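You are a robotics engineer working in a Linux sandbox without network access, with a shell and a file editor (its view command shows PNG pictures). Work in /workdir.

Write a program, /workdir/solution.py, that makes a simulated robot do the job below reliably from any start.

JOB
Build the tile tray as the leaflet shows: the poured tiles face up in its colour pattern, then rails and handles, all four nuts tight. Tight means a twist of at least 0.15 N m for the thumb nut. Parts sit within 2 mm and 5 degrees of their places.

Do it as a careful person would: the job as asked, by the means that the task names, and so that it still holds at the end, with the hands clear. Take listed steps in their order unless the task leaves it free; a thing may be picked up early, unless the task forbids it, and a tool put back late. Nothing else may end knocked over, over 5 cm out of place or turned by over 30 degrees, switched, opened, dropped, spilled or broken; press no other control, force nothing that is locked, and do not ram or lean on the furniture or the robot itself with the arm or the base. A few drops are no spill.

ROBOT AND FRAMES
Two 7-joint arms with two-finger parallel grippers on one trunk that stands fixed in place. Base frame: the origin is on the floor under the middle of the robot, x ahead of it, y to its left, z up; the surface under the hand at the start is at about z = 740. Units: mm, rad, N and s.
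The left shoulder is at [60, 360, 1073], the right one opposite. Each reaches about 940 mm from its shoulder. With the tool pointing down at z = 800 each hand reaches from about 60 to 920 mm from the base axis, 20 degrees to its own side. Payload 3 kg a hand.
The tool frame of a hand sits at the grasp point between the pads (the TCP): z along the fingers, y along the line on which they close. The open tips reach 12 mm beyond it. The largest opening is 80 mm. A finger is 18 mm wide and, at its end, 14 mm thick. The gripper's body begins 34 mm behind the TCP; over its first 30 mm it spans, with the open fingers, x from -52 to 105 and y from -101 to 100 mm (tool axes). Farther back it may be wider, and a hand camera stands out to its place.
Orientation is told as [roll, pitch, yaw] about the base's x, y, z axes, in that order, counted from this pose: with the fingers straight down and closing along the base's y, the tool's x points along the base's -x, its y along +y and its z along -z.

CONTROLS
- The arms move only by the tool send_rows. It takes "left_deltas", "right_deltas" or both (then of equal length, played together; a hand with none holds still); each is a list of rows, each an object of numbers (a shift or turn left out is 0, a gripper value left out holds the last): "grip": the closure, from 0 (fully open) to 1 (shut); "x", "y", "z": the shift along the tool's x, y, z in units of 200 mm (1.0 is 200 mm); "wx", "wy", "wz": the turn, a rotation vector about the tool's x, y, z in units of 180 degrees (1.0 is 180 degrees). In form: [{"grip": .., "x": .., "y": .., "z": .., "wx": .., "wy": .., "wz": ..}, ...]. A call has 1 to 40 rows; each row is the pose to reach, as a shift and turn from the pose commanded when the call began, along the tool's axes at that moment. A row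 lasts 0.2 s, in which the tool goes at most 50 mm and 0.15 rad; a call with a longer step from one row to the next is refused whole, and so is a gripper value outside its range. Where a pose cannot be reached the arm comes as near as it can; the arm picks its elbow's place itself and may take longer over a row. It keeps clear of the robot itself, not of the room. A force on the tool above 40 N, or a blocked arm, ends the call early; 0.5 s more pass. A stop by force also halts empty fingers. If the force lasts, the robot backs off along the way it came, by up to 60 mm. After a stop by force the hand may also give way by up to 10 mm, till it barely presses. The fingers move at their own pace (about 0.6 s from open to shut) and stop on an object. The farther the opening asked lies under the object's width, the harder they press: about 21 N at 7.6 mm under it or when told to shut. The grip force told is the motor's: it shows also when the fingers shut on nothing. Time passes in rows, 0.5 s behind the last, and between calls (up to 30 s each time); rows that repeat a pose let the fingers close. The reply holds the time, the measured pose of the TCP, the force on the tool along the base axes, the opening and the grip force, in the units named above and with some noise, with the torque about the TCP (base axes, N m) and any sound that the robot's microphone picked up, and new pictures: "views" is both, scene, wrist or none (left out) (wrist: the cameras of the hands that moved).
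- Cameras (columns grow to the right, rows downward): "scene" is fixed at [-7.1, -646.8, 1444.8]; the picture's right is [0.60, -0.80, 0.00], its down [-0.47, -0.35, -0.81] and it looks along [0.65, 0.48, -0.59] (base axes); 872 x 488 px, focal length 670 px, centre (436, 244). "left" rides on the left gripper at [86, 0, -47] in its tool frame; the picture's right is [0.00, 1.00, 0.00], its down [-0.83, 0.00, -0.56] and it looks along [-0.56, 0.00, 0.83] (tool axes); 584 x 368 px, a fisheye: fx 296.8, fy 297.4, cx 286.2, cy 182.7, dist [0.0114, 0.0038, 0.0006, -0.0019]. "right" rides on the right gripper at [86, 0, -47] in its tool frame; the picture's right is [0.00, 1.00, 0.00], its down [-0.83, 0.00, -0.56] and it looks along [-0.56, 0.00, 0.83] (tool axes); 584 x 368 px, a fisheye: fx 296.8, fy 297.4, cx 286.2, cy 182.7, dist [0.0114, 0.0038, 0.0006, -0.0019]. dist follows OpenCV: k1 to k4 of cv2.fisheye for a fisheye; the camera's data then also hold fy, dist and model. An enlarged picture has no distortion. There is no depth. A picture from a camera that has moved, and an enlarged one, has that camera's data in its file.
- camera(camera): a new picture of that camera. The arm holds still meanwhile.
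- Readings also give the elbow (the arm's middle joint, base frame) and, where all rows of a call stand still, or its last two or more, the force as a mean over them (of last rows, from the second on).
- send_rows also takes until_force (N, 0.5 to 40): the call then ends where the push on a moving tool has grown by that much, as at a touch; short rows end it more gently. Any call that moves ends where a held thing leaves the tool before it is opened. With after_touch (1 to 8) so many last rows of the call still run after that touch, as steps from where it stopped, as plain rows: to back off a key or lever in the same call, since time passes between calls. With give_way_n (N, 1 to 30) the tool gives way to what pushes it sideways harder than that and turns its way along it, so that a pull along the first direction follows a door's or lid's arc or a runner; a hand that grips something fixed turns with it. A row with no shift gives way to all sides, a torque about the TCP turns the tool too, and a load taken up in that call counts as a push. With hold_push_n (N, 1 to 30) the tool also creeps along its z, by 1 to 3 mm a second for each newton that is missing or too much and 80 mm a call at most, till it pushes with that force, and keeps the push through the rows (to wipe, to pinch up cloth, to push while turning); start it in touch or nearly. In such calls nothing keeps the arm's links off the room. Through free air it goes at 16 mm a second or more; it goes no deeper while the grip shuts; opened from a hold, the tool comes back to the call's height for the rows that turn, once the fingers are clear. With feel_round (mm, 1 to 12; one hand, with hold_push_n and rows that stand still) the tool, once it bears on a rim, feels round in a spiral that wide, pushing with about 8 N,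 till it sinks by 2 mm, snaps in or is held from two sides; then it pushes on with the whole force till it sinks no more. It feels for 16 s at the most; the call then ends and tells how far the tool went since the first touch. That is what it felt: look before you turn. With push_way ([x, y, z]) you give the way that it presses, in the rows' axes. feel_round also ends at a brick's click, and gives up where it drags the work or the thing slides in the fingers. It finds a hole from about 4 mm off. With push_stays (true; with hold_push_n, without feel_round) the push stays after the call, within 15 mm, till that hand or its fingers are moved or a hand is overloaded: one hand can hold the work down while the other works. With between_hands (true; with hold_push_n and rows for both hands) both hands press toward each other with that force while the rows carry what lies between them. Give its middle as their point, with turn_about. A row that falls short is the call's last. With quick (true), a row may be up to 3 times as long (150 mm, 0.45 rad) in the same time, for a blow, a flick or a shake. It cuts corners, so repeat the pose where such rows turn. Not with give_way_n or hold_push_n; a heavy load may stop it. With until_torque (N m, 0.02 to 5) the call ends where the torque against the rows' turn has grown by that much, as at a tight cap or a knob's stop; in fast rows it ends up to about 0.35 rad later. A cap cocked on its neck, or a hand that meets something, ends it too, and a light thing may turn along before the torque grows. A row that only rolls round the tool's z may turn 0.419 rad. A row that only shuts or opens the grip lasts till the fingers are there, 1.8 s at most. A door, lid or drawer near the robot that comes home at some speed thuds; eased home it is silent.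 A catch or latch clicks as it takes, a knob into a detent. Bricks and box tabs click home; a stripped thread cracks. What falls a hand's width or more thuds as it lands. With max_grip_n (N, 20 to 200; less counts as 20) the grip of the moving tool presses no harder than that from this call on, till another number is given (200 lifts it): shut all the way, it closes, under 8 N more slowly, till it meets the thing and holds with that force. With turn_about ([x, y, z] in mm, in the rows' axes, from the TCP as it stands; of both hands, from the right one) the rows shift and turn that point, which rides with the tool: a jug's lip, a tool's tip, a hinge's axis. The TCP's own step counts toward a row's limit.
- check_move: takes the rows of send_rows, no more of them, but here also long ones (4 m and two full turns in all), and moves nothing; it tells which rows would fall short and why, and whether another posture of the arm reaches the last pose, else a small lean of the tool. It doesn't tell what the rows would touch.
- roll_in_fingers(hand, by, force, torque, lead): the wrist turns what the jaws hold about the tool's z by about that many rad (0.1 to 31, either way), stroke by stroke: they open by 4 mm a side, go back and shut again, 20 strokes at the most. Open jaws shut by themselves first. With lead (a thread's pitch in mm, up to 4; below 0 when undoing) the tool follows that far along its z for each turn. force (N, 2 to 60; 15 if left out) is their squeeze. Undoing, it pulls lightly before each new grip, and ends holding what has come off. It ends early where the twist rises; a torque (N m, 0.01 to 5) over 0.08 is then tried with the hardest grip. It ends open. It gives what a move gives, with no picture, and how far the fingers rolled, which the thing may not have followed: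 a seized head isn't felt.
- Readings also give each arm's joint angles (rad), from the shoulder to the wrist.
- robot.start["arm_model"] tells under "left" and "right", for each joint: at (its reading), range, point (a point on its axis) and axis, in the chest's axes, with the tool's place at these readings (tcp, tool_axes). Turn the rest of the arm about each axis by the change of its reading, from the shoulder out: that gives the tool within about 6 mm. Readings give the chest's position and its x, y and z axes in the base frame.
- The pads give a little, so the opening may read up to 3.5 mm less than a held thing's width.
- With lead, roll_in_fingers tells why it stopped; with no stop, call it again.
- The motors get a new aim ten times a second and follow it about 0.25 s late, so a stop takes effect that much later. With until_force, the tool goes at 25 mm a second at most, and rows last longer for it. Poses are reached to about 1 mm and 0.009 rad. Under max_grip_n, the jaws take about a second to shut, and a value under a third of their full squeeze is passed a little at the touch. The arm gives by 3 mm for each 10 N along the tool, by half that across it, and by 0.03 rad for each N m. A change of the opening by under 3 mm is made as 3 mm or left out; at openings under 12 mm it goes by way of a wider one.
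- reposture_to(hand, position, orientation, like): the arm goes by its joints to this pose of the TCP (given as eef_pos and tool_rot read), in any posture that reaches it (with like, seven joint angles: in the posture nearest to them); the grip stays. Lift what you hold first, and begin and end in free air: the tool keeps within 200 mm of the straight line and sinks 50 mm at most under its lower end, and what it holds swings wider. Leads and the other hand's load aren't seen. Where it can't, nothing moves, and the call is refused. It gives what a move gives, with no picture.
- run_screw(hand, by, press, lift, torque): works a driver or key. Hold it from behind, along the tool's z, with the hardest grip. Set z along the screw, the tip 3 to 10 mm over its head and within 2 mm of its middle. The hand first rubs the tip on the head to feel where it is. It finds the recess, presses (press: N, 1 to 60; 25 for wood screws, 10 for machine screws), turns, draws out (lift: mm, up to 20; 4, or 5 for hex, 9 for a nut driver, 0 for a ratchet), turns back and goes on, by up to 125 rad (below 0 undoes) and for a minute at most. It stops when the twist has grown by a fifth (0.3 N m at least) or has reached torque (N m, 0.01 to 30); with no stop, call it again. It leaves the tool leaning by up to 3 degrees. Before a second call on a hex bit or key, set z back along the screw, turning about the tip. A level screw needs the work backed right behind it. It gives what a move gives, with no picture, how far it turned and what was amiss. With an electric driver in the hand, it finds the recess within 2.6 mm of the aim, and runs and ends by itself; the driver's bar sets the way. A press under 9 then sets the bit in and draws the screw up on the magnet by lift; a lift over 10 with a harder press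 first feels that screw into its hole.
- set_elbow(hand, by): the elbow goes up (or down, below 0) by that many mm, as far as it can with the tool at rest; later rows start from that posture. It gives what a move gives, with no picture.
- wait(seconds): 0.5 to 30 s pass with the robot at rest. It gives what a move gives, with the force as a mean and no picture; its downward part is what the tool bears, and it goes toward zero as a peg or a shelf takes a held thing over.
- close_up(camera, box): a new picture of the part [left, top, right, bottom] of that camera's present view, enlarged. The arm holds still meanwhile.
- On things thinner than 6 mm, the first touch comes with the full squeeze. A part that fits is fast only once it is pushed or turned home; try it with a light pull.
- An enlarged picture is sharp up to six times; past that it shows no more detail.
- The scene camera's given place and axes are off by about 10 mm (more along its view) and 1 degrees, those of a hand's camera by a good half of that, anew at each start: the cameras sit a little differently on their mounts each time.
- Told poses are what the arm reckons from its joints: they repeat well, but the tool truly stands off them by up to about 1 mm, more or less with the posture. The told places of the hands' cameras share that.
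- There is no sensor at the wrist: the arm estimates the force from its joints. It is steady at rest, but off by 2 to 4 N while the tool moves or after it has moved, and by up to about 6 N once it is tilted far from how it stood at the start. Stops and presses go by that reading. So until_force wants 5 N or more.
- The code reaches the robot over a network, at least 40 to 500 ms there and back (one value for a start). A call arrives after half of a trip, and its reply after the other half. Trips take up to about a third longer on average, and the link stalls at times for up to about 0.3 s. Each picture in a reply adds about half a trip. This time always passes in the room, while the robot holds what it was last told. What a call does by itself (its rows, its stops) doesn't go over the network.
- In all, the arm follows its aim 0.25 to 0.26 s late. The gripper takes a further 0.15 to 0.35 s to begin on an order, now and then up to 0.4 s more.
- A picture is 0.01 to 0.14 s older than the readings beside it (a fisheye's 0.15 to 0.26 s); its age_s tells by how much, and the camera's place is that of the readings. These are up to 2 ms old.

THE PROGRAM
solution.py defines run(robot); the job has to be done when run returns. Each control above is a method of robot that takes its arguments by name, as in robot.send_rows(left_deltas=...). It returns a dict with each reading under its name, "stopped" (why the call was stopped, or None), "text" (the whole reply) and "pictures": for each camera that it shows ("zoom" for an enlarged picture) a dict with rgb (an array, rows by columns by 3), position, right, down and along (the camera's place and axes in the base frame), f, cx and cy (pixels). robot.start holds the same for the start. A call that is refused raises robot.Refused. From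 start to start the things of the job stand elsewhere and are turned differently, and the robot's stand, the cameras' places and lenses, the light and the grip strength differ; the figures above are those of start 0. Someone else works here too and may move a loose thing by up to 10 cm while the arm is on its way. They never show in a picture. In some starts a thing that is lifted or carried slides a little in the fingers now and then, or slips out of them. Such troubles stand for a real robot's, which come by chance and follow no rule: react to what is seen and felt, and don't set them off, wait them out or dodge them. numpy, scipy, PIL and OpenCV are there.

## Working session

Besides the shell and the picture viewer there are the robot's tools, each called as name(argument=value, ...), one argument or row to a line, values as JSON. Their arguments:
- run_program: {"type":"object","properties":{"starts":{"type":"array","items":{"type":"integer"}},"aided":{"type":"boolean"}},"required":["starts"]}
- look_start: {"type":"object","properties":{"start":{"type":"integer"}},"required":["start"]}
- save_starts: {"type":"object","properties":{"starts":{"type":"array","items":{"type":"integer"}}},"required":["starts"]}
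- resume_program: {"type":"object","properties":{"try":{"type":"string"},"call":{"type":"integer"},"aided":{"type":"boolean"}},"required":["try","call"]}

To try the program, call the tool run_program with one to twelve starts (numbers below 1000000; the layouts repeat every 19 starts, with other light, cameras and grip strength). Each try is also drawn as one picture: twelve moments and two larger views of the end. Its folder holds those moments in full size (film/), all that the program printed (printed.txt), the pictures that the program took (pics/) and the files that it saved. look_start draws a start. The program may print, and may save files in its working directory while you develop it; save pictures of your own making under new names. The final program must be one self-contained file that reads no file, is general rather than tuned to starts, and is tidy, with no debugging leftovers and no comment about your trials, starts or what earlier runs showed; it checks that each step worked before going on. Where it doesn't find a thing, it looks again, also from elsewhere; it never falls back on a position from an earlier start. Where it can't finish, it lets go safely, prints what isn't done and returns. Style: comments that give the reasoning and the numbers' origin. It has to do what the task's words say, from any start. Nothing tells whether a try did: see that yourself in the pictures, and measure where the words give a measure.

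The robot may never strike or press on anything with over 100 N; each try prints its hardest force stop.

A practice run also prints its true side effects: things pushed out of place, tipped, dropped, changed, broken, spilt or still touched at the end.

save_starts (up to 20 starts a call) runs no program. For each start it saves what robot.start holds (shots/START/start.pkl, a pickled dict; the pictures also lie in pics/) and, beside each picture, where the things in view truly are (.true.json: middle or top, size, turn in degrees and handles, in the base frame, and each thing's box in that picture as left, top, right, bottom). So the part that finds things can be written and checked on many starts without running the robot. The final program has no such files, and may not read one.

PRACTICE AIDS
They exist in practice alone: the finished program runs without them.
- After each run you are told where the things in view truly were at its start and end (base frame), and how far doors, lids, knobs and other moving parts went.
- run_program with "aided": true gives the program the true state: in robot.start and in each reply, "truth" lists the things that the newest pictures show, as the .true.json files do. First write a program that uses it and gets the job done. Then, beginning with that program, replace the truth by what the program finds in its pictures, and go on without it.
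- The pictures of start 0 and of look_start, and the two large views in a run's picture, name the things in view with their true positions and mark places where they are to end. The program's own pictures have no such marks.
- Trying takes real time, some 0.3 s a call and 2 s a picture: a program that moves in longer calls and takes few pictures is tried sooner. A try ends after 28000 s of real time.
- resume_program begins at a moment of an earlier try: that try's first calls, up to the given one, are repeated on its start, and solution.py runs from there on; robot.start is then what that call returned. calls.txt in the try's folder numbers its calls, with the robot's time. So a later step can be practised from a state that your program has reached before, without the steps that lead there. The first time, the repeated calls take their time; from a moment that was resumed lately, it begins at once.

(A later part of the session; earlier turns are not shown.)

run_program(
  starts=[325,326,327,328,329,330,331,332,333,334,335,336],
)

```text
start 325: the program ran to its end; ended at 1797 s after 592 calls; force stops 1, the hardest at 40 N; side effects: none; picture: runs/042_start325/film.png
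truly, at the start (base frame, mm): tray base middle [703.0, -39.0, 760.0], turned -91.0 degrees; poured tile middle [887.0, 285.0, 744.0], turned 128.0 degrees; poured tile middle [719.0, 400.0, 744.0], turned 64.0 degrees; poured tile middle [756.0, 500.0, 744.0], turned -53.0 degrees; poured tile middle [597.0, 393.0, 744.0], turned 144.0 degrees; poured tile middle [669.0, 161.0, 744.0], turned -157.0 degrees; poured tile middle [570.0, 279.0, 744.0], turned 101.0 degrees; poured tile middle [878.0, -87.0, 744.0], turned 31.0 degrees; poured tile middle [648.0, 295.0, 744.0], turned -154.0 degrees; poured tile middle [881.0, 374.0, 744.0], turned 96.0 degrees; poured tile middle [754.0, 288.0, 744.0], turned 164.0 degrees; poured tile middle [632.0, 539.0, 744.0], turned 52.0 degrees; poured tile middle [871.0, 203.0, 744.0], turned 159.0 degrees; side rail middle [725.0, -200.0, 748.0], turned 0.0 degrees; tray handle middle [683.0, -312.0, 758.0], turned -91.0 degrees; side rail middle [761.0, -252.0, 748.0], turned 2.0 degrees
truly, at the end (base frame, mm): tray base middle [657.0, -23.0, 760.0], turned -91.0 degrees; poured tile middle [713.0, 55.0, 756.0], turned 89.0 degrees; poured tile middle [711.0, 2.0, 756.0], turned 89.0 degrees; poured tile middle [659.0, 4.0, 756.0], turned 179.0 degrees; poured tile middle [607.0, 58.0, 756.0], turned 179.0 degrees; poured tile middle [656.0, -102.0, 756.0], turned -91.0 degrees; poured tile middle [605.0, 5.0, 756.0], turned -2.0 degrees; poured tile middle [710.0, -51.0, 756.0], turned -91.0 degrees; poured tile middle [660.0, 56.0, 756.0], turned 89.0 degrees; poured tile middle [709.0, -104.0, 756.0], turned 179.0 degrees; poured tile middle [657.0, -49.0, 756.0], turned 179.0 degrees; poured tile middle [604.0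, -48.0, 756.0], turned -91.0 degrees; poured tile middle [603.0, -101.0, 756.0], turned 89.0 degrees; side rail middle [750.0, -25.0, 760.0], turned 89.0 degrees; tray handle middle [655.0, -142.0, 786.0], turned -91.0 degrees; side rail middle [564.0, -20.0, 760.0], turned 89.0 degrees

start 326: the program ran to its end; ended at 2002 s after 665 calls; force stops 1, the hardest at 40 N; side effects: none; picture: runs/042_start326/film.png
truly, at the start (base frame, mm): tray base middle [695.0, -47.0, 760.0], turned -53.0 degrees; poured tile middle [863.0, 168.0, 744.0], turned -83.0 degrees; poured tile middle [674.0, 394.0, 744.0], turned -78.0 degrees; poured tile middle [582.0, 332.0, 744.0], turned 136.0 degrees; poured tile middle [753.0, 234.0, 744.0], turned 154.0 degrees; poured tile middle [574.0, 541.0, 744.0], turned -65.0 degrees; poured tile middle [583.0, 202.0, 744.0], turned 171.0 degrees; poured tile middle [679.0, 177.0, 744.0], turned 175.0 degrees; poured tile middle [671.0, 283.0, 744.0], turned -79.0 degrees; poured tile middle [503.0, 209.0, 744.0], turned -48.0 degrees; poured tile middle [891.0, 383.0, 744.0], turned 166.0 degrees; poured tile middle [678.0, 521.0, 744.0], turned -115.0 degrees; poured tile middle [844.0, 254.0, 744.0], turned -178.0 degrees; side rail middle [507.0, -200.0, 748.0], turned -92.0 degrees; tray handle middle [674.0, -309.0, 758.0], turned -80.0 degrees; side rail middle [683.0, -250.0, 748.0], turned 2.0 degrees
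truly, at the end (base frame, mm): tray base middle [643.0, -41.0, 760.0], turned -75.0 degrees; poured tile middle [674.0, 50.0, 756.0], turned -165.0 degrees; poured tile middle [663.0, -118.0, 756.0], turned -165.0 degrees; poured tile middle [636.0, -15.0, 756.0], turned -165.0 degrees; poured tile middle [714.0, -104.0, 756.0], turned -165.0 degrees; poured tile middle [687.0, -2.0, 756.0], turned -166.0 degrees; poured tile middle [649.0, -67.0, 756.0], turned -165.0 degrees; poured tile middle [584.0, -29.0, 756.0], turned -165.0 degrees; poured tile middle [598.0, -80.0, 756.0], turned -165.0 degrees; poured tile middle [571.0, 23.0, 756.0], turned 15.0 degrees; poured tile middle [701.0, -53.0, 756.0], turned 105.0 degrees; poured tile middle [622.0, 36.0, 756.0], turned -75.0 degrees; poured tile middle [612.0, -132.0, 756.0], turned 105.0 degrees; side rail middle [553.0, -65.0, 760.0], turned -75.0 degrees; tray handle middle [672.0, -156.0, 786.0], turned -76.0 degrees; side rail middle [733.0, -18.0, 760.0], turned 105.0 degrees

start 327: the program ran to its end; ended at 1783 s after 635 calls; force stops 1, the hardest at 40 N; side effects: none; picture: runs/042_start327/film.png
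truly, at the start (base frame, mm): tray base middle [695.0, 80.0, 760.0], turned -90.0 degrees; poured tile middle [872.0, 421.0, 744.0], turned -165.0 degrees; poured tile middle [567.0, 308.0, 744.0], turned -82.0 degrees; poured tile middle [662.0, 399.0, 744.0], turned -41.0 degrees; poured tile middle [807.0, 522.0, 744.0], turned -1.0 degrees; poured tile middle [520.0, 68.0, 744.0], turned -69.0 degrees; poured tile middle [767.0, 256.0, 744.0], turned 83.0 degrees; poured tile middle [540.0, 155.0, 744.0], turned 74.0 degrees; poured tile middle [533.0, 408.0, 744.0], turned 83.0 degrees; poured tile middle [798.0, 337.0, 744.0], turned -170.0 degrees; poured tile middle [594.0, 555.0, 744.0], turned 65.0 degrees; poured tile middle [649.0, 302.0, 744.0], turned 98.0 degrees; poured tile middle [746.0, 415.0, 744.0], turned 79.0 degrees; side rail middle [874.0, 131.0, 748.0], turned 84.0 degrees; tray handle middle [695.0, -455.0, 758.0], turned -51.0 degrees; side rail middle [623.0, -132.0, 748.0], turned 2.0 degrees
truly, at the end (base frame, mm): tray base middle [677.0, 79.0, 760.0], turned -100.0 degrees; poured tile middle [744.0, 147.0, 756.0], turned 79.0 degrees; poured tile middle [691.0, 157.0, 756.0], turned 169.0 degrees; poured tile middle [682.0, 105.0, 756.0], turned 169.0 degrees; poured tile middle [715.0, -9.0, 756.0], turned -101.0 degrees; poured tile middle [620.0, 63.0, 756.0], turned -10.0 degrees; poured tile middle [672.0, 53.0, 756.0], turned 80.0 degrees; poured tile middle [630.0, 114.0, 756.0], turned 80.0 degrees; poured tile middle [734.0, 96.0, 756.0], turned 80.0 degrees; poured tile middle [640.0, 167.0, 756.0], turned 80.0 degrees; poured tile middle [725.0, 43.0, 756.0], turned -101.0 degrees; poured tile middle [663.0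, 1.0, 756.0], turned -10.0 degrees; poured tile middle [611.0, 10.0, 756.0], turned 80.0 degrees; side rail middle [769.0, 62.0, 760.0], turned 79.0 degrees; tray handle middle [656.0, -39.0, 786.0], turned -101.0 degrees; side rail middle [586.0, 95.0, 760.0], turned -101.0 degrees

start 328: the program ran to its end; ended at 1699 s after 572 calls; force stops 0; side effects: none; picture: runs/042_start328/film.png
truly, at the start (base frame, mm): tray base middle [691.0, 48.0, 760.0], turned 171.0 degrees; poured tile middle [841.0, 292.0, 744.0], turned 100.0 degrees; poured tile middle [870.0, 493.0, 744.0], turned -62.0 degrees; poured tile middle [522.0, 295.0, 744.0], turned 17.0 degrees; poured tile middle [507.0, 508.0, 744.0], turned -120.0 degrees; poured tile middle [713.0, 304.0, 744.0], turned -117.0 degrees; poured tile middle [634.0, 313.0, 744.0], turned 9.0 degrees; poured tile middle [727.0, 218.0, 744.0], turned -160.0 degrees; poured tile middle [782.0, 511.0, 744.0], turned -172.0 degrees; poured tile middle [723.0, 406.0, 744.0], turned 166.0 degrees; poured tile middle [653.0, 605.0, 744.0], turned -102.0 degrees; poured tile middle [643.0, 426.0, 744.0], turned -178.0 degrees; poured tile middle [539.0, 415.0, 744.0], turned -174.0 degrees; side rail middle [617.0, -105.0, 748.0], turned -3.0 degrees; tray handle middle [870.0, -340.0, 758.0], turned 175.0 degrees; side rail middle [675.0, -152.0, 748.0], turned 0.0 degrees
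truly, at the end (base frame, mm): tray base middle [632.0, 39.0, 760.0], turned 172.0 degrees; poured tile middle [560.0, 102.0, 756.0], turned 172.0 degrees; poured tile middle [613.0, 95.0, 756.0], turned 172.0 degrees; poured tile middle [606.0, 43.0, 756.0], turned -98.0 degrees; poured tile middle [718.0, 80.0, 756.0], turned -98.0 degrees; poured tile middle [651.0, -17.0, 756.0], turned -98.0 degrees; poured tile middle [658.0, 35.0, 756.0], turned -98.0 degrees; poured tile middle [599.0, -10.0, 756.0], turned 82.0 degrees; poured tile middle [553.0, 50.0, 756.0], turned 172.0 degrees; poured tile middle [546.0, -3.0, 756.0], turned 172.0 degrees; poured tile middle [665.0, 88.0, 756.0], turned -98.0 degrees; poured tile middle [711.0, 28.0, 756.0], turned 172.0 degrees; poured tile middle [704.0, -25.0, 756.0], turned 172.0 degrees; side rail middle [620.0, -52.0, 760.0], turned -8.0 degrees; tray handle middle [514.0, 56.0, 786.0], turned 172.0 degrees; side rail middle [644.0, 132.0, 760.0], turned 172.0 degrees

start 329: the program ran to its end; ended at 2199 s after 629 calls; force stops 1, the hardest at 40 N; side effects: none; picture: runs/042_start329/film.png
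truly, at the start (base frame, mm): tray base middle [789.0, 19.0, 760.0], turned -84.0 degrees; poured tile middle [819.0, 474.0, 744.0], turned -98.0 degrees; poured tile middle [821.0, 231.0, 744.0], turned -124.0 degrees; poured tile middle [723.0, 233.0, 744.0], turned 49.0 degrees; poured tile middle [807.0, 347.0, 744.0], turned -9.0 degrees; poured tile middle [663.0, 318.0, 744.0], turned -172.0 degrees; poured tile middle [567.0, 319.0, 744.0], turned 166.0 degrees; poured tile middle [578.0, 161.0, 744.0], turned -34.0 degrees; poured tile middle [742.0, 562.0, 744.0], turned -89.0 degrees; poured tile middle [576.0, 536.0, 744.0], turned -107.0 degrees; poured tile middle [591.0, 454.0, 744.0], turned -179.0 degrees; poured tile middle [733.0, 406.0, 744.0], turned 105.0 degrees; poured tile middle [885.0, 368.0, 744.0], turned -155.0 degrees; side rail middle [781.0, -179.0, 748.0], turned 15.0 degrees; tray handle middle [684.0, -503.0, 758.0], turned 94.0 degrees; side rail middle [574.0, -35.0, 748.0], turned -103.0 degrees
truly, at the end (base frame, mm): tray base middle [647.0, -42.0, 760.0], turned -83.0 degrees; poured tile middle [604.0, -127.0, 756.0], turned -83.0 degrees; poured tile middle [696.0, -9.0, 756.0], turned -83.0 degrees; poured tile middle [650.0, -68.0, 756.0], turned 97.0 degrees; poured tile middle [584.0, 31.0, 756.0], turned 7.0 degrees; poured tile middle [657.0, -121.0, 756.0], turned 97.0 degrees; poured tile middle [643.0, -16.0, 756.0], turned -173.0 degrees; poured tile middle [591.0, -22.0, 756.0], turned 7.0 degrees; poured tile middle [597.0, -75.0, 756.0], turned 97.0 degrees; poured tile middle [709.0, -114.0, 756.0], turned -83.0 degrees; poured tile middle [703.0, -61.0, 756.0], turned 97.0 degrees; poured tile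 middle [637.0, 36.0, 756.0], turned 7.0 degrees; poured tile middle [690.0, 44.0, 756.0], turned 97.0 degrees; side rail middle [739.0, -30.0, 760.0], turned 97.0 degrees; tray handle middle [632.0, 77.0, 786.0], turned 97.0 degrees; side rail middle [555.0, -53.0, 760.0], turned -83.0 degrees

start 330: the program ran to its end; ended at 1929 s after 587 calls; force stops 0; side effects: none; picture: runs/042_start330/film.png
truly, at the start (base frame, mm): tray base middle [725.0, 16.0, 760.0], turned -83.0 degrees; poured tile middle [585.0, 506.0, 744.0], turned -41.0 degrees; poured tile middle [623.0, 309.0, 744.0], turned 24.0 degrees; poured tile middle [551.0, 404.0, 744.0], turned -84.0 degrees; poured tile middle [790.0, 469.0, 744.0], turned -145.0 degrees; poured tile middle [618.0, 204.0, 744.0], turned -63.0 degrees; poured tile middle [523.0, 144.0, 744.0], turned 129.0 degrees; poured tile middle [836.0, 244.0, 744.0], turned 46.0 degrees; poured tile middle [534.0, 288.0, 744.0], turned 9.0 degrees; poured tile middle [923.0, 332.0, 744.0], turned -78.0 degrees; poured tile middle [710.0, 248.0, 744.0], turned 53.0 degrees; poured tile middle [695.0, 424.0, 744.0], turned -80.0 degrees; poured tile middle [540.0, -25.0, 744.0], turned -120.0 degrees; side rail middle [675.0, -150.0, 748.0], turned 0.0 degrees; tray handle middle [876.0, -293.0, 758.0], turned -122.0 degrees; side rail middle [641.0, -206.0, 748.0], turned 9.0 degrees
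truly, at the end (base frame, mm): tray base middle [611.0, -39.0, 760.0], turned -84.0 degrees; poured tile middle [567.0, -123.0, 756.0], turned -174.0 degrees; poured tile middle [604.0, 40.0, 756.0], turned -84.0 degrees; poured tile middle [614.0, -65.0, 756.0], turned -174.0 degrees; poured tile middle [551.0, 34.0, 756.0], turned -174.0 degrees; poured tile middle [562.0, -71.0, 756.0], turned -174.0 degrees; poured tile middle [556.0, -18.0, 756.0], turned -174.0 degrees; poured tile middle [667.0, -60.0, 756.0], turned 96.0 degrees; poured tile middle [619.0, -118.0, 756.0], turned -84.0 degrees; poured tile middle [672.0, -113.0, 756.0], turned -174.0 degrees; poured tile middle [609.0, -13.0, 756.0], turned 96.0 degrees; poured tile middle [662.0, -7.0, 756.0], turned -174.0 degrees; poured tile middle [657.0, 45.0, 756.0], turned -84.0 degrees; side rail middle [704.0, -31.0, 760.0], turned 96.0 degrees; tray handle middle [601.0, 79.0, 786.0], turned -85.0 degrees; side rail middle [519.0, -49.0, 760.0], turned 95.0 degrees

start 331: the program ran to its end; ended at 1803 s after 532 calls; force stops 0; side effects: none; picture: runs/042_start331/film.png
truly, at the start (base frame, mm): tray base middle [683.0, 53.0, 760.0], turned -81.0 degrees; poured tile middle [532.0, 559.0, 744.0], turned -33.0 degrees; poured tile middle [811.0, 394.0, 744.0], turned -44.0 degrees; poured tile middle [621.0, 441.0, 744.0], turned 70.0 degrees; poured tile middle [536.0, 370.0, 744.0], turned -134.0 degrees; poured tile middle [619.0, 554.0, 744.0], turned 115.0 degrees; poured tile middle [500.0, -27.0, 744.0], turned 94.0 degrees; poured tile middle [577.0, 277.0, 744.0], turned 171.0 degrees; poured tile middle [529.0, 460.0, 744.0], turned -160.0 degrees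; poured tile middle [698.0, 436.0, 744.0], turned -72.0 degrees; poured tile middle [469.0, 231.0, 744.0], turned -99.0 degrees; poured tile middle [445.0, 442.0, 744.0], turned -64.0 degrees; poured tile middle [734.0, 317.0, 744.0], turned -8.0 degrees; side rail middle [590.0, -441.0, 748.0], turned 11.0 degrees; tray handle middle [547.0, -185.0, 758.0], turned -88.0 degrees; side rail middle [566.0, -132.0, 748.0], turned 180.0 degrees
truly, at the end (base frame, mm): tray base middle [608.0, 40.0, 760.0], turned -82.0 degrees; poured tile middle [566.0, -46.0, 756.0], turned -172.0 degrees; poured tile middle [559.0, 7.0, 756.0], turned -82.0 degrees; poured tile middle [664.0, 21.0, 756.0], turned 98.0 degrees; poured tile middle [545.0, 112.0, 756.0], turned 98.0 degrees; poured tile middle [657.0, 74.0, 756.0], turned 8.0 degrees; poured tile middle [611.0, 14.0, 756.0], turned 8.0 degrees; poured tile middle [605.0, 66.0, 756.0], turned -172.0 degrees; poured tile middle [598.0, 119.0, 756.0], turned 98.0 degrees; poured tile middle [671.0, -32.0, 756.0], turned -172.0 degrees; poured tile middle [552.0, 59.0, 756.0], turned -83.0 degrees; poured tile middle [619.0, -39.0, 756.0], turned -172.0 degrees; poured tile middle [650.0, 126.0, 756.0], turned 8.0 degrees; side rail middle [516.0, 29.0, 760.0], turned 98.0 degrees; tray handle middle [624.0, -78.0, 786.0], turned -82.0 degrees; side rail middle [700.0, 52.0, 760.0], turned 98.0 degrees
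Not finished: the right arm fell short. Still to be mounted: {'nut': 1}
The right hand couldn't be put away: the right arm fell short
The right hand couldn't be put away: the right arm fell short
The right hand couldn't be put away: the right arm fell short

start 332: the program ran to its end; ended at 1330 s after 508 calls; force stops 0; side effects: none; picture: runs/042_start332/film.png
truly, at the start (base frame, mm): tray base middle [645.0, -109.0, 760.0], turned -10.0 degrees; poured tile middle [618.0, 447.0, 744.0], turned 80.0 degrees; poured tile middle [671.0, 332.0, 744.0], turned -153.0 degrees; poured tile middle [525.0, 268.0, 744.0], turned 88.0 degrees; poured tile middle [589.0, 154.0, 744.0], turned -142.0 degrees; poured tile middle [475.0, 90.0, 744.0], turned -146.0 degrees; poured tile middle [738.0, 450.0, 744.0], turned 63.0 degrees; poured tile middle [696.0, 171.0, 744.0], turned 86.0 degrees; poured tile middle [536.0, 436.0, 744.0], turned -148.0 degrees; poured tile middle [483.0, 175.0, 744.0], turned -132.0 degrees; poured tile middle [671.0, 241.0, 744.0], turned 86.0 degrees; poured tile middle [586.0, 347.0, 744.0], turned 167.0 degrees; poured tile middle [805.0, 360.0, 744.0], turned 105.0 degrees; side rail middle [458.0, -109.0, 748.0], turned -91.0 degrees; tray handle middle [784.0, -361.0, 758.0], turned -89.0 degrees; side rail middle [754.0, -301.0, 748.0], turned 9.0 degrees
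truly, at the end (base frame, mm): tray base middle [574.0, -83.0, 760.0], turned 1.0 degrees; poured tile middle [655.0, -134.0, 756.0], turned -179.0 degrees; poured tile middle [495.0, -84.0, 756.0], turned 1.0 degrees; poured tile middle [547.0, -83.0, 756.0], turned 1.0 degrees; poured tile middle [496.0, -137.0, 756.0], turned -180.0 degrees; poured tile middle [601.0, -135.0, 756.0], turned -89.0 degrees; poured tile middle [600.0, -29.0, 756.0], turned 91.0 degrees; poured tile middle [548.0, -136.0, 756.0], turned 91.0 degrees; poured tile middle [547.0, -30.0, 756.0], turned 91.0 degrees; poured tile middle [653.0, -28.0, 756.0], turned 2.0 degrees; poured tile middle [600.0, -82.0, 756.0], turned 1.0 degrees; poured tile middle [653.0, -81.0, 756.0], turned -89.0 degrees; poured tile middle [493.0, -31.0, 756.0], turned 91.0 degrees; side rail middle [576.0, -176.0, 760.0], turned -179.0 degrees; tray handle middle [455.0, -85.0, 786.0], turned 1.0 degrees; side rail middle [572.0, 11.0, 760.0], turned 1.0 degrees

start 333: the program ran to its end; ended at 2100 s after 675 calls; force stops 0; side effects: none; picture: runs/042_start333/film.png
truly, at the start (base frame, mm): tray base middle [758.0, 77.0, 760.0], turned -152.0 degrees; poured tile middle [825.0, 493.0, 744.0], turned -57.0 degrees; poured tile middle [814.0, 612.0, 744.0], turned -128.0 degrees; poured tile middle [673.0, 287.0, 744.0], turned 141.0 degrees; poured tile middle [720.0, 532.0, 744.0], turned 114.0 degrees; poured tile middle [569.0, 465.0, 744.0], turned -73.0 degrees; poured tile middle [578.0, 342.0, 744.0], turned 42.0 degrees; poured tile middle [772.0, 296.0, 744.0], turned 37.0 degrees; poured tile middle [546.0, 214.0, 744.0], turned 116.0 degrees; poured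 tile middle [547.0, 106.0, 744.0], turned -64.0 degrees; poured tile middle [903.0, 307.0, 744.0], turned -101.0 degrees; poured tile middle [630.0, 551.0, 744.0], turned -15.0 degrees; poured tile middle [659.0, 448.0, 744.0], turned -141.0 degrees; side rail middle [543.0, -106.0, 748.0], turned 88.0 degrees; tray handle middle [848.0, -403.0, 758.0], turned 75.0 degrees; side rail middle [757.0, -167.0, 748.0], turned 175.0 degrees
truly, at the end (base frame, mm): tray base middle [659.0, 174.0, 760.0], turned -176.0 degrees; poured tile middle [741.0, 126.0, 756.0], turned -86.0 degrees; poured tile middle [688.0, 123.0, 756.0], turned 94.0 degrees; poured tile middle [685.0, 176.0, 756.0], turned 94.0 degrees; poured tile middle [734.0, 232.0, 756.0], turned 93.0 degrees; poured tile middle [580.0, 169.0, 756.0], turned -86.0 degrees; poured tile middle [682.0, 229.0, 756.0], turned -86.0 degrees; poured tile middle [632.0, 173.0, 756.0], turned -86.0 degrees; poured tile middle [629.0, 225.0, 756.0], turned 3.0 degrees; poured tile middle [582.0, 116.0, 756.0], turned -86.0 degrees; poured tile middle [635.0, 120.0, 756.0], turned -176.0 degrees; poured tile middle [738.0, 179.0, 756.0], turned 93.0 degrees; poured tile middle [576.0, 222.0, 756.0], turned -176.0 degrees; side rail middle [653.0, 267.0, 760.0], turned -177.0 degrees; tray handle middle [777.0, 181.0, 786.0], turned 3.0 degrees; side rail middle [665.0, 81.0, 760.0], turned -176.0 degrees
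Not finished: the right arm fell short. Still to be mounted: {'nut': 1}
The right hand couldn't be put away: the right arm fell short
The right hand couldn't be put away: the right arm fell short
The right hand couldn't be put away: the right arm fell short

start 334: the program ran to its end; ended at 1652 s after 566 calls; force stops 0; side effects: none; picture: runs/042_start334/film.png
truly, at the start (base frame, mm): tray base middle [578.0, 8.0, 760.0], turned 95.0 degrees; poured tile middle [791.0, 46.0, 744.0], turned -142.0 degrees; poured tile middle [596.0, 494.0, 744.0], turned -151.0 degrees; poured tile middle [572.0, 274.0, 744.0], turned 108.0 degrees; poured tile middle [677.0, 487.0, 744.0], turned 83.0 degrees; poured tile middle [471.0, 187.0, 744.0], turned 2.0 degrees; poured tile middle [662.0, 224.0, 744.0], turned 106.0 degrees; poured tile middle [558.0, 370.0, 744.0], turned -168.0 degrees; poured tile middle [736.0, 390.0, 744.0], turned -82.0 degrees; poured tile middle [804.0, 148.0, 744.0], turned 77.0 degrees; poured tile middle [464.0, 304.0, 744.0], turned 139.0 degrees; poured tile middle [510.0, 451.0, 744.0], turned -87.0 degrees; poured tile middle [797.0, 229.0, 744.0], turned 50.0 degrees; side rail middle [592.0, -162.0, 748.0], turned 0.0 degrees; tray handle middle [550.0, -286.0, 758.0], turned 85.0 degrees; side rail middle [558.0, -208.0, 748.0], turned 0.0 degrees
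truly, at the end (base frame, mm): tray base middle [576.0, 7.0, 760.0], turned 95.0 degrees; poured tile middle [622.0, 91.0, 756.0], turned -85.0 degrees; poured tile middle [569.0, 86.0, 756.0], turned 95.0 degrees; poured tile middle [577.0, -19.0, 756.0], turned 4.0 degrees; poured tile middle [516.0, 81.0, 756.0], turned 95.0 degrees; poured tile middle [524.0, -24.0, 756.0], turned -85.0 degrees; poured tile middle [521.0, 29.0, 756.0], turned 5.0 degrees; poured tile middle [630.0, -15.0, 756.0], turned 95.0 degrees; poured tile middle [626.0, 37.0, 756.0], turned -86.0 degrees; poured tile middle [635.0, -68.0, 756.0], turned 5.0 degrees; poured tile middle [573.0, 33.0, 756.0], turned -175.0 degrees; poured tile middle [582.0, -72.0, 756.0], turned -175.0 degrees; poured tile middle [529.0, -77.0, 756.0], turned 5.0 degrees; side rail middle [483.0, -1.0, 760.0], turned -85.0 degrees; tray handle middle [586.0, -112.0, 786.0], turned -85.0 degrees; side rail middle [668.0, 15.0, 760.0], turned -85.0 degrees

start 335: the program ran to its end; ended at 1943 s after 510 calls; force stops 0; side effects: none; picture: runs/042_start335/film.png
truly, at the start (base frame, mm): tray base middle [687.0, 34.0, 760.0], turned -86.0 degrees; poured tile middle [654.0, 544.0, 744.0], turned -68.0 degrees; poured tile middle [572.0, 561.0, 744.0], turned -91.0 degrees; poured tile middle [526.0, 277.0, 744.0], turned -6.0 degrees; poured tile middle [837.0, 342.0, 744.0], turned -89.0 degrees; poured tile middle [530.0, 439.0, 744.0], turned -44.0 degrees; poured tile middle [518.0, 69.0, 744.0], turned 103.0 degrees; poured tile middle [736.0, 247.0, 744.0], turned 96.0 degrees; poured tile middle [680.0, 329.0, 744.0], turned 105.0 degrees; poured tile middle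 [792.0, 487.0, 744.0], turned 92.0 degrees; poured tile middle [489.0, 187.0, 744.0], turned -38.0 degrees; poured tile middle [457.0, 348.0, 744.0], turned -77.0 degrees; poured tile middle [690.0, 457.0, 744.0], turned -137.0 degrees; side rail middle [559.0, -148.0, 748.0], turned 9.0 degrees; tray handle middle [583.0, -337.0, 758.0], turned 0.0 degrees; side rail middle [625.0, -202.0, 748.0], turned 0.0 degrees
truly, at the end (base frame, mm): tray base middle [645.0, 38.0, 760.0], turned -87.0 degrees; poured tile middle [597.0, -45.0, 756.0], turned -177.0 degrees; poured tile middle [696.0, 67.0, 756.0], turned -177.0 degrees; poured tile middle [647.0, 11.0, 756.0], turned 3.0 degrees; poured tile middle [703.0, -39.0, 756.0], turned 3.0 degrees; poured tile middle [640.0, 117.0, 756.0], turned -177.0 degrees; poured tile middle [590.0, 61.0, 756.0], turned 3.0 degrees; poured tile middle [700.0, 14.0, 756.0], turned 3.0 degrees; poured tile middle [594.0, 8.0, 756.0], turned 3.0 degrees; poured tile middle [587.0, 114.0, 756.0], turned 3.0 degrees; poured tile middle [643.0, 64.0, 756.0], turned 3.0 degrees; poured tile middle [650.0, -42.0, 756.0], turned -177.0 degrees; poured tile middle [693.0, 120.0, 756.0], turned 93.0 degrees; side rail middle [552.0, 32.0, 760.0], turned 93.0 degrees; tray handle middle [652.0, -82.0, 786.0], turned -87.0 degrees; side rail middle [738.0, 42.0, 760.0], turned -87.0 degrees

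start 336: the program ran to its end; ended at 1965 s after 537 calls; force stops 0; side effects: none; picture: runs/042_start336/film.png
truly, at the start (base frame, mm): tray base middle [552.0, 18.0, 760.0], turned -92.0 degrees; poured tile middle [527.0, 243.0, 744.0], turned -2.0 degrees; poured tile middle [386.0, 541.0, 744.0], turned -159.0 degrees; poured tile middle [417.0, 282.0, 744.0], turned 81.0 degrees; poured tile middle [604.0, 273.0, 744.0], turned -115.0 degrees; poured tile middle [536.0, 448.0, 744.0], turned -158.0 degrees; poured tile middle [373.0, 446.0, 744.0], turned -79.0 degrees; poured tile middle [387.0, 46.0, 744.0], turned 57.0 degrees; poured tile middle [596.0, 359.0, 744.0], turned 164.0 degrees; poured tile middle [652.0, 516.0, 744.0], turned 179.0 degrees; poured tile middle [381.0, 186.0, 744.0], turned 177.0 degrees; poured tile middle [441.0, 436.0, 744.0], turned 88.0 degrees; poured tile middle [814.0, 379.0, 744.0], turned 124.0 degrees; side rail middle [606.0, -410.0, 748.0], turned 162.0 degrees; tray handle middle [518.0, -262.0, 758.0], turned -81.0 degrees; side rail middle [487.0, -212.0, 748.0], turned 0.0 degrees
truly, at the end (base frame, mm): tray base middle [465.0, 0.0, 760.0], turned -93.0 degrees; poured tile middle [407.0, -75.0, 756.0], turned -93.0 degrees; poured tile middle [520.0, 23.0, 756.0], turned 86.0 degrees; poured tile middle [467.0, 27.0, 756.0], turned 86.0 degrees; poured tile middle [513.0, -82.0, 756.0], turned -94.0 degrees; poured tile middle [470.0, 80.0, 756.0], turned 86.0 degrees; poured tile middle [517.0, -29.0, 756.0], turned 177.0 degrees; poured tile middle [414.0, 30.0, 756.0], turned 86.0 degrees; poured tile middle [411.0, -22.0, 756.0], turned 177.0 degrees; poured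 tile middle [417.0, 83.0, 756.0], turned 86.0 degrees; poured tile middle [464.0, -26.0, 756.0], turned 176.0 degrees; poured tile middle [460.0, -79.0, 756.0], turned -4.0 degrees; poured tile middle [523.0, 76.0, 756.0], turned -3.0 degrees; side rail middle [373.0, 6.0, 760.0], turned -93.0 degrees; tray handle middle [458.0, -119.0, 786.0], turned -94.0 degrees; side rail middle [559.0, -5.0, 760.0], turned 86.0 degrees
```

```bash
cd /workdir/runs && ls 042_start331; for s in 331 333; do echo == $s; wc -l 042_start$s/calls.txt; tail -62 042_start$s/calls.txt | cut -c1-230; done
```

```text
calls.txt
film
film.png
pics
printed.txt
solution.py
== 331
532 042_start331/calls.txt
471 1474.6 s send_rows
472 1474.8 s camera
473 1475.2 s close_up
474 1477.0 s send_rows
475 1478.2 s send_rows
476 1479.8 s send_rows
477 1481.1 s send_rows
478 1481.3 s close_up
479 1483.0 s send_rows
480 1483.2 s close_up
481 1486.7 s send_rows
482 1486.9 s close_up
483 1488.7 s send_rows
484 1491.0 s send_rows
485 1552.9 s roll_in_fingers
486 1613.0 s roll_in_fingers
487 1646.2 s roll_in_fingers
488 1706.5 s roll_in_fingers
489 1731.8 s roll_in_fingers
490 1756.6 s roll_in_fingers
491 1757.8 s send_rows
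492 1758.7 s send_rows
493 1759.9 s wait
494 1761.1 s wait
495 1762.0 s send_rows
496 1763.3 s wait
497 1764.5 s wait
498 1765.4 s send_rows
499 1766.6 s wait
500 1767.9 s wait
501 1768.8 s send_rows
502 1770.0 s wait
503 1771.2 s wait
504 1772.2 s send_rows
505 1773.4 s wait
506 1774.6 s wait
507 1775.5 s send_rows
508 1776.8 s wait
509 1778.0 s wait
510 1778.9 s send_rows
511 1780.1 s wait
512 1781.3 s wait
513 1782.3 s send_rows
514 1783.5 s wait
515 1784.7 s wait
516 1785.8 s send_rows
517 1787.0 s wait
518 1788.2 s wait
519 1789.2 s send_rows
520 1790.4 s wait
521 1791.6 s wait
522 1792.5 s send_rows
523 1793.7 s wait
524 1794.9 s wait
525 1795.9 s send_rows
526 1797.1 s wait
527 1798.3 s wait
528 1799.2 s send_rows
529 1800.4 s send_rows
530 1801.4 s send_rows
531 1802.4 s send_rows
532 1803.3 s send_rows
== 333
675 042_start333/calls.txt
614 1777.0 s send_rows
615 1778.9 s send_rows
616 1779.3 s camera
617 1780.0 s close_up
618 1782.6 s send_rows
619 1784.0 s send_rows
620 1785.8 s send_rows
621 1787.5 s send_rows
622 1788.0 s close_up
623 1790.0 s send_rows
624 1790.4 s close_up
625 1795.9 s send_rows
626 1796.4 s close_up
627 1798.9 s send_rows
628 1801.5 s send_rows
629 1865.5 s roll_in_fingers
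630 1927.4 s roll_in_fingers
631 1988.0 s roll_in_fingers
632 2015.3 s roll_in_fingers
633 2043.0 s roll_in_fingers
634 2044.6 s send_rows
635 2045.8 s send_rows
636 2047.2 s wait
637 2048.6 s wait
638 2049.8 s send_rows
639 2051.3 s wait
640 2052.7 s wait
641 2053.9 s send_rows
642 2055.4 s wait
643 2056.8 s wait
644 2057.9 s send_rows
645 2059.4 s wait
646 2060.8 s wait
647 2062.0 s send_rows
648 2063.5 s wait
649 2064.9 s wait
650 2066.0 s send_rows
651 2067.5 s wait
652 2068.9 s wait
653 2070.1 s send_rows
654 2071.6 s wait
655 2073.0 s wait
656 2074.3 s send_rows
657 2075.7 s wait
658 2077.2 s wait
659 2078.4 s send_rows
660 2079.9 s wait
661 2081.4 s wait
662 2082.5 s send_rows
663 2083.9 s wait
664 2085.3 s wait
665 2086.5 s send_rows
666 2088.0 s wait
667 2089.5 s wait
668 2090.7 s send_rows
669 2092.2 s wait
670 2093.6 s wait
671 2094.8 s send_rows
672 2096.2 s send_rows
673 2097.5 s send_rows
674 2098.7 s send_rows
675 2099.9 s send_rows
```

View /workdir/runs/042_start331/film.png

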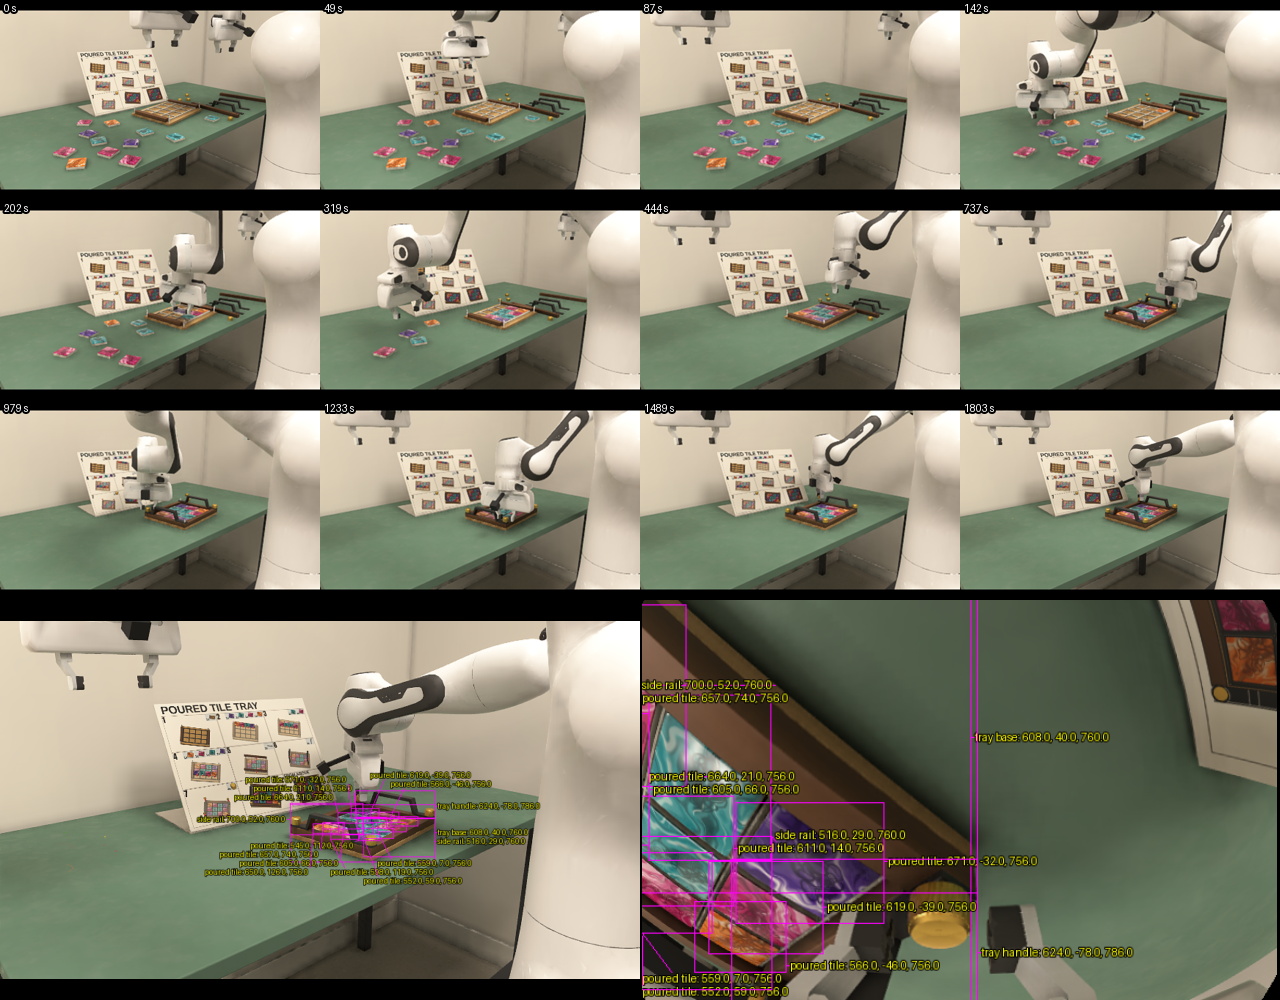

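```bash
cd /workdir && cp solution.py dev/bak/final_042.py && cat > solution.py <<'E'
import numpy as np
def show(tag, r):
    print(tag, r['right_eef_pos'], r['right_tool_rot'], r['right_joint angles'], r['right_elbow'], r.get('stopped'), r.get('fingers rolled'))
def run(robot):
    show('start', robot.start)
    print([j['range'] for j in robot.start['arm_model']['right']['joints']] if 'arm_model' in robot.start else '')
    for by in (19,19,19,19,6,6):
        r = robot.roll_in_fingers(hand='right', by=by, force=30, torque=0.25, lead=1.0); show('roll', r)
    rows=[{'z':-25/200}]
    print(robot.check_move(right_deltas=rows)['text'])
    r = robot.send_rows(right_deltas=rows); show('up', r); print(r['text'][:500])
    r = robot.set_elbow(hand='right', by=300); show('elbow', r); print(r['text'][:300])
    r = robot.send_rows(right_deltas=rows); show('up', r)
E
```

```text
(no output)
```

resume_program(
  try="042_start331",
  call=484,
)

```text
start 331: the program crashed; ended at 1491 s after 0 calls; force stops 0; side effects: tr nut1 is still touched; picture: runs/043_start331/film.png
truly, at the start (base frame, mm): tray base middle [683.0, 53.0, 760.0], turned -81.0 degrees; poured tile middle [532.0, 559.0, 744.0], turned -33.0 degrees; poured tile middle [811.0, 394.0, 744.0], turned -44.0 degrees; poured tile middle [621.0, 441.0, 744.0], turned 70.0 degrees; poured tile middle [536.0, 370.0, 744.0], turned -134.0 degrees; poured tile middle [619.0, 554.0, 744.0], turned 115.0 degrees; poured tile middle [500.0, -27.0, 744.0], turned 94.0 degrees; poured tile middle [577.0, 277.0, 744.0], turned 171.0 degrees; poured tile middle [529.0, 460.0, 744.0], turned -160.0 degrees; poured tile middle [698.0, 436.0, 744.0], turned -72.0 degrees; poured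 tile middle [469.0, 231.0, 744.0], turned -99.0 degrees; poured tile middle [445.0, 442.0, 744.0], turned -64.0 degrees; poured tile middle [734.0, 317.0, 744.0], turned -8.0 degrees; side rail middle [590.0, -441.0, 748.0], turned 11.0 degrees; tray handle middle [547.0, -185.0, 758.0], turned -88.0 degrees; side rail middle [566.0, -132.0, 748.0], turned 180.0 degrees
truly, at the end (base frame, mm): tray base middle [608.0, 41.0, 760.0], turned -82.0 degrees; poured tile middle [566.0, -46.0, 756.0], turned -172.0 degrees; poured tile middle [559.0, 7.0, 756.0], turned -82.0 degrees; poured tile middle [664.0, 21.0, 756.0], turned 98.0 degrees; poured tile middle [545.0, 112.0, 756.0], turned 98.0 degrees; poured tile middle [657.0, 74.0, 756.0], turned 8.0 degrees; poured tile middle [611.0, 14.0, 756.0], turned 8.0 degrees; poured tile middle [604.0, 67.0, 756.0], turned -172.0 degrees; poured tile middle [597.0, 119.0, 756.0], turned 98.0 degrees; poured tile middle [671.0, -31.0, 756.0], turned -172.0 degrees; poured tile middle [552.0, 60.0, 756.0], turned -82.0 degrees; poured tile middle [618.0, -38.0, 756.0], turned -172.0 degrees; poured tile middle [649.0, 127.0, 756.0], turned 8.0 degrees; side rail middle [516.0, 29.0, 760.0], turned 98.0 degrees; tray handle middle [624.0, -77.0, 786.0], turned -82.0 degrees; side rail middle [700.0, 53.0, 760.0], turned 98.0 degrees
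start [716.9, -63.5, 794.5] [0.0, 0.0, 1.187] [0.274, 0.904, 0.188, 1.436, -0.202, 0.82, -0.654] [342.8, -264.1, 1205.0] stopped in row 8 (right hand): the force on the tool changed by as much as was asked; the commanded pose now lies on the row's line, as far along as the tool got None
Traceback (most recent call last):
  File "solution.py", line 6, in run
    print([j['range'] for j in robot.start['arm_model']['right']['joints']] if 'arm_model' in robot.start else '')
                               ~~~~~~~~~~~~~~~~~~~~~~~~~~~~~~~~~^^^^^^^^^^
KeyError: 'joints'
```

```bash
cd /workdir && sed -i "s/^    print(\[j\['range.*/    print(robot.start['arm_model']['right'])/" solution.py && cat solution.py | head -8
```

```text
import numpy as np
def show(tag, r):
    print(tag, r['right_eef_pos'], r['right_tool_rot'], r['right_joint angles'], r['right_elbow'], r.get('stopped'), r.get('fingers rolled'))
def run(robot):
    show('start', robot.start)
    print(robot.start['arm_model']['right'])
    for by in (19,19,19,19,6,6):
        r = robot.roll_in_fingers(hand='right', by=by, force=30, torque=0.25, lead=1.0); show('roll', r)
```

resume_program(
  try="042_start331",
  call=484,
)

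```text
start 331: the program ran to its end; ended at 1787 s after 10 calls; force stops 0; side effects: none; picture: runs/044_start331/film.png
truly, at the start (base frame, mm): tray base middle [683.0, 53.0, 760.0], turned -81.0 degrees; poured tile middle [532.0, 559.0, 744.0], turned -33.0 degrees; poured tile middle [811.0, 394.0, 744.0], turned -44.0 degrees; poured tile middle [621.0, 441.0, 744.0], turned 70.0 degrees; poured tile middle [536.0, 370.0, 744.0], turned -134.0 degrees; poured tile middle [619.0, 554.0, 744.0], turned 115.0 degrees; poured tile middle [500.0, -27.0, 744.0], turned 94.0 degrees; poured tile middle [577.0, 277.0, 744.0], turned 171.0 degrees; poured tile middle [529.0, 460.0, 744.0], turned -160.0 degrees; poured tile middle [698.0, 436.0, 744.0], turned -72.0 degrees; poured tile middle [469.0, 231.0, 744.0], turned -99.0 degrees; poured tile middle [445.0, 442.0, 744.0], turned -64.0 degrees; poured tile middle [734.0, 317.0, 744.0], turned -8.0 degrees; side rail middle [590.0, -441.0, 748.0], turned 11.0 degrees; tray handle middle [547.0, -185.0, 758.0], turned -88.0 degrees; side rail middle [566.0, -132.0, 748.0], turned 180.0 degrees
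truly, at the end (base frame, mm): tray base middle [609.0, 40.0, 760.0], turned -82.0 degrees; poured tile middle [567.0, -47.0, 756.0], turned -172.0 degrees; poured tile middle [560.0, 6.0, 756.0], turned -82.0 degrees; poured tile middle [665.0, 21.0, 756.0], turned 98.0 degrees; poured tile middle [545.0, 111.0, 756.0], turned 98.0 degrees; poured tile middle [658.0, 73.0, 756.0], turned 8.0 degrees; poured tile middle [612.0, 13.0, 756.0], turned 8.0 degrees; poured tile middle [605.0, 66.0, 756.0], turned -172.0 degrees; poured tile middle [598.0, 118.0, 756.0], turned 98.0 degrees; poured tile middle [672.0, -32.0, 756.0], turned -172.0 degrees; poured tile middle [553.0, 59.0, 756.0], turned -82.0 degrees; poured tile middle [620.0, -39.0, 756.0], turned -172.0 degrees; poured tile middle [650.0, 126.0, 756.0], turned 8.0 degrees; side rail middle [517.0, 28.0, 760.0], turned 98.0 degrees; tray handle middle [626.0, -78.0, 786.0], turned -82.0 degrees; side rail middle [701.0, 52.0, 760.0], turned 98.0 degrees
[-0.4771, 0.8788, 0.0], [-0.0384, -0.0208, 0.999], [-0.5808, 0.814, -0.0053], [0.6683, 0.4731, -0.5741], [-0.5782, 0.8159, -0.0008], [0.0006, -0.0006, -1.0]], 'slides': [False, False, False, False, False, False, False], 'tcp': [481.8, -58.5, -40.6], 'tool_axes': [[-1.0, 0.0005, -0.0006], [0.0005, 1.0, -0.0006], [0.0006, -0.0006, -1.0]]}
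roll [717.0, -64.9, 792.0] [-0.002, -0.007, -1.62] [0.644, 0.925, -0.281, 1.429, 0.297, 0.834, 1.887] [314.1, -198.0, 1200.1] None 18.5
roll [717.3, -64.9, 791.8] [-0.007, 0.01, -1.637] [0.627, 0.922, -0.264, 1.431, 0.3, 0.831, 1.895] [315.0, -201.0, 1200.9] None 15.708
roll [718.1, -65.0, 791.6] [0.0, 0.005, 1.243] [0.234, 0.922, 0.241, 1.426, -0.265, 0.831, -0.681] [347.0, -270.9, 1199.8] the twist at the wrist rose to the torque asked for 12.636
roll [719.1, -65.5, 791.7] [0.002, 0.003, -0.257] [0.438, 0.904, -0.023, 1.428, 0.03, 0.812, 0.66] [332.1, -234.9, 1204.1] None 10.123
roll [719.0, -65.5, 791.7] [0.001, 0.004, -0.325] [0.447, 0.904, -0.035, 1.428, 0.042, 0.813, 0.721] [331.0, -232.7, 1204.0] the twist at the wrist rose to the torque asked for 0.035
roll [718.0, -65.1, 791.4] [0.0, 0.0, 1.73] [0.161, 0.937, 0.333, 1.426, -0.363, 0.84, -1.119] [352.8, -285.0, 1196.9] the twist at the wrist rose to the torque asked for 1.065
every row is in reach
up [717.8, -65.6, 816.4] [0.0, 0.0, 1.728] [0.152, 0.89, 0.346, 1.442, -0.353, 0.871, -1.122] [347.1, -288.1, 1212.1] None None
time_s: 1785.1
left_eef_pos: [639.5, 539.8, 1070.7]
left_tool_rot: [0.0, 0.005, 0.0]
left_ft_force: [3.5, 0.0, 0.9]
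left_wrist_torque: [0.0, 0.35, 0.0]
left_finger_gap: 79.8
left_grip_force: 0.1
left_joint angles: [-0.398, 0.18, 0.103, 1.838, -0.021, 1.129, -0.288]
left_elbow: [190.2, 405.0, 1369.0]
right_eef_pos: [717.8, -65.6, 816.4]
right_tool_rot: [0.0, 0.0, 1.728]
right_ft_force: [1.0, 0.6, -0.2]
right_wrist_torque: [-0.09, -0.02, 0.02]
right_finger_gap: 31.5
right_grip_force: 0.0
right_joi
elbow [717.9, -65.3, 816.9] [0.0, 0.0, 1.728] [0.265, 0.864, 0.197, 1.449, -0.199, 0.85, -1.203] [338.0, -268.0, 1217.0] None None
time_s: 1786.3
left_eef_pos: [639.3, 539.9, 1070.8]
left_tool_rot: [0.0, 0.005, 0.0]
left_ft_force: [3.3, -0.2, 1.0]
left_wrist_torque: [-0.01, 0.31, -0.03]
left_finger_gap: 79.8
left_grip_force: 0.0
left_joint angles: [-0.398, 0.18, 0.103, 1.838, -0.021, 1.129, -0.288]
left_elbow: [190.2, 405.0, 13
up [718.0, -64.8, 841.2] [0.002, 0.0, 1.73] [0.262, 0.822, 0.204, 1.454, -0.194, 0.887, -1.204] [332.0, -269.9, 1229.0] None None
```

```bash
cd /workdir && cat > solution.py <<'E'
import numpy as np
def show(tag, r):
    print(tag, r['right_eef_pos'], r['right_tool_rot'], r['right_joint angles'], r['right_elbow'], r.get('stopped'), r.get('fingers rolled'))
def run(robot):
    show('start', robot.start)
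    print(robot.start['arm_model']['right']['range'])
    rows=[{'z':-25/200}]
    print(robot.check_move(right_deltas=rows)['text'])
    r = robot.send_rows(right_deltas=rows); show('up', r); print([l for l in r['text'].split('\n') if not l.startswith(('left','right','chest'))])
    r = robot.set_elbow(hand='right', by=300); show('elbow', r); print([l for l in r['text'].split('\n') if not l.startswith(('left','right','chest'))])
    r = robot.send_rows(right_deltas=rows); show('up', r)
E
```

```text
(no output)
```

resume_program(
  try="042_start331",
  call=491,
)

```text
start 331: the program ran to its end; ended at 1761 s after 4 calls; force stops 0; side effects: none; picture: runs/045_start331/film.png
truly, at the start (base frame, mm): tray base middle [683.0, 53.0, 760.0], turned -81.0 degrees; poured tile middle [532.0, 559.0, 744.0], turned -33.0 degrees; poured tile middle [811.0, 394.0, 744.0], turned -44.0 degrees; poured tile middle [621.0, 441.0, 744.0], turned 70.0 degrees; poured tile middle [536.0, 370.0, 744.0], turned -134.0 degrees; poured tile middle [619.0, 554.0, 744.0], turned 115.0 degrees; poured tile middle [500.0, -27.0, 744.0], turned 94.0 degrees; poured tile middle [577.0, 277.0, 744.0], turned 171.0 degrees; poured tile middle [529.0, 460.0, 744.0], turned -160.0 degrees; poured tile middle [698.0, 436.0, 744.0], turned -72.0 degrees; poured tile middle [469.0, 231.0, 744.0], turned -99.0 degrees; poured tile middle [445.0, 442.0, 744.0], turned -64.0 degrees; poured tile middle [734.0, 317.0, 744.0], turned -8.0 degrees; side rail middle [590.0, -441.0, 748.0], turned 11.0 degrees; tray handle middle [547.0, -185.0, 758.0], turned -88.0 degrees; side rail middle [566.0, -132.0, 748.0], turned 180.0 degrees
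truly, at the end (base frame, mm): tray base middle [608.0, 40.0, 760.0], turned -82.0 degrees; poured tile middle [566.0, -46.0, 756.0], turned -172.0 degrees; poured tile middle [559.0, 7.0, 756.0], turned -82.0 degrees; poured tile middle [664.0, 21.0, 756.0], turned 98.0 degrees; poured tile middle [545.0, 112.0, 756.0], turned 98.0 degrees; poured tile middle [657.0, 74.0, 756.0], turned 8.0 degrees; poured tile middle [611.0, 14.0, 756.0], turned 8.0 degrees; poured tile middle [605.0, 66.0, 756.0], turned -172.0 degrees; poured tile middle [598.0, 119.0, 756.0], turned 98.0 degrees; poured tile middle [671.0, -32.0, 756.0], turned -172.0 degrees; poured tile middle [552.0, 59.0, 756.0], turned -83.0 degrees; poured tile middle [619.0, -39.0, 756.0], turned -172.0 degrees; poured tile middle [650.0, 126.0, 756.0], turned 8.0 degrees; side rail middle [516.0, 29.0, 760.0], turned 98.0 degrees; tray handle middle [624.0, -78.0, 786.0], turned -82.0 degrees; side rail middle [700.0, 52.0, 760.0], turned 98.0 degrees
start [716.1, -65.2, 791.4] [0.002, -0.011, -2.197] [1.196, 1.447, -1.258, 1.351, 1.365, 1.3, 2.093] [249.1, -94.1, 1086.9] None None
[[-2.86234, 2.86234], [-1.72788, 1.72788], [-2.86234, 2.86234], [0.10472, 3.03687], [-2.86234, 2.86234], [-0.57596, 3.12414], [-3.64774, 2.07694]]
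right hand would fall short: row 1 (row 1: joint 7 at its end (1 is at the shoulder); short by 25.0 mm and 0.0 rad; another posture of the arm reaches the last pose)
up [716.2, -65.2, 791.4] [0.002, -0.011, -2.197] [1.196, 1.447, -1.258, 1.351, 1.365, 1.3, 2.093] [249.1, -94.1, 1086.9] None None
['time_s: 1758.9']
elbow [716.2, -65.2, 791.4] [0.002, -0.011, -2.197] [1.196, 1.447, -1.258, 1.351, 1.365, 1.3, 2.093] [249.1, -94.1, 1086.9] None None
['time_s: 1759.9']
up [716.2, -65.2, 791.4] [0.002, -0.011, -2.197] [1.196, 1.447, -1.258, 1.351, 1.365, 1.3, 2.093] [249.1, -94.1, 1086.9] None None
```

```bash
cd /workdir && cat > solution.py <<'E'
import numpy as np
def show(tag, r):
    print(tag, r['right_eef_pos'], r['right_tool_rot'], r['right_joint angles'], r['right_elbow'], r['right_finger_gap'], r.get('stopped'), r.get('fingers rolled'))
def run(robot):
    show('start', robot.start)
    for _ in range(3):
        r = robot.send_rows(right_deltas=[{'wz':-0.14*k/np.pi} for k in range(1,9)]); show('back', r)
    r = robot.set_elbow(hand='right', by=300); show('elbow', r); print([l for l in r['text'].split('\n') if not l.startswith(('left','right','chest'))])
    for by in (6,6,6):
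        r = robot.roll_in_fingers(hand='right', by=by, force=30, torque=0.25, lead=1.0); show('roll', r)
    r = robot.send_rows(right_deltas=[{'z':-25/200}]); show('up', r)
E
```

```text
(no output)
```

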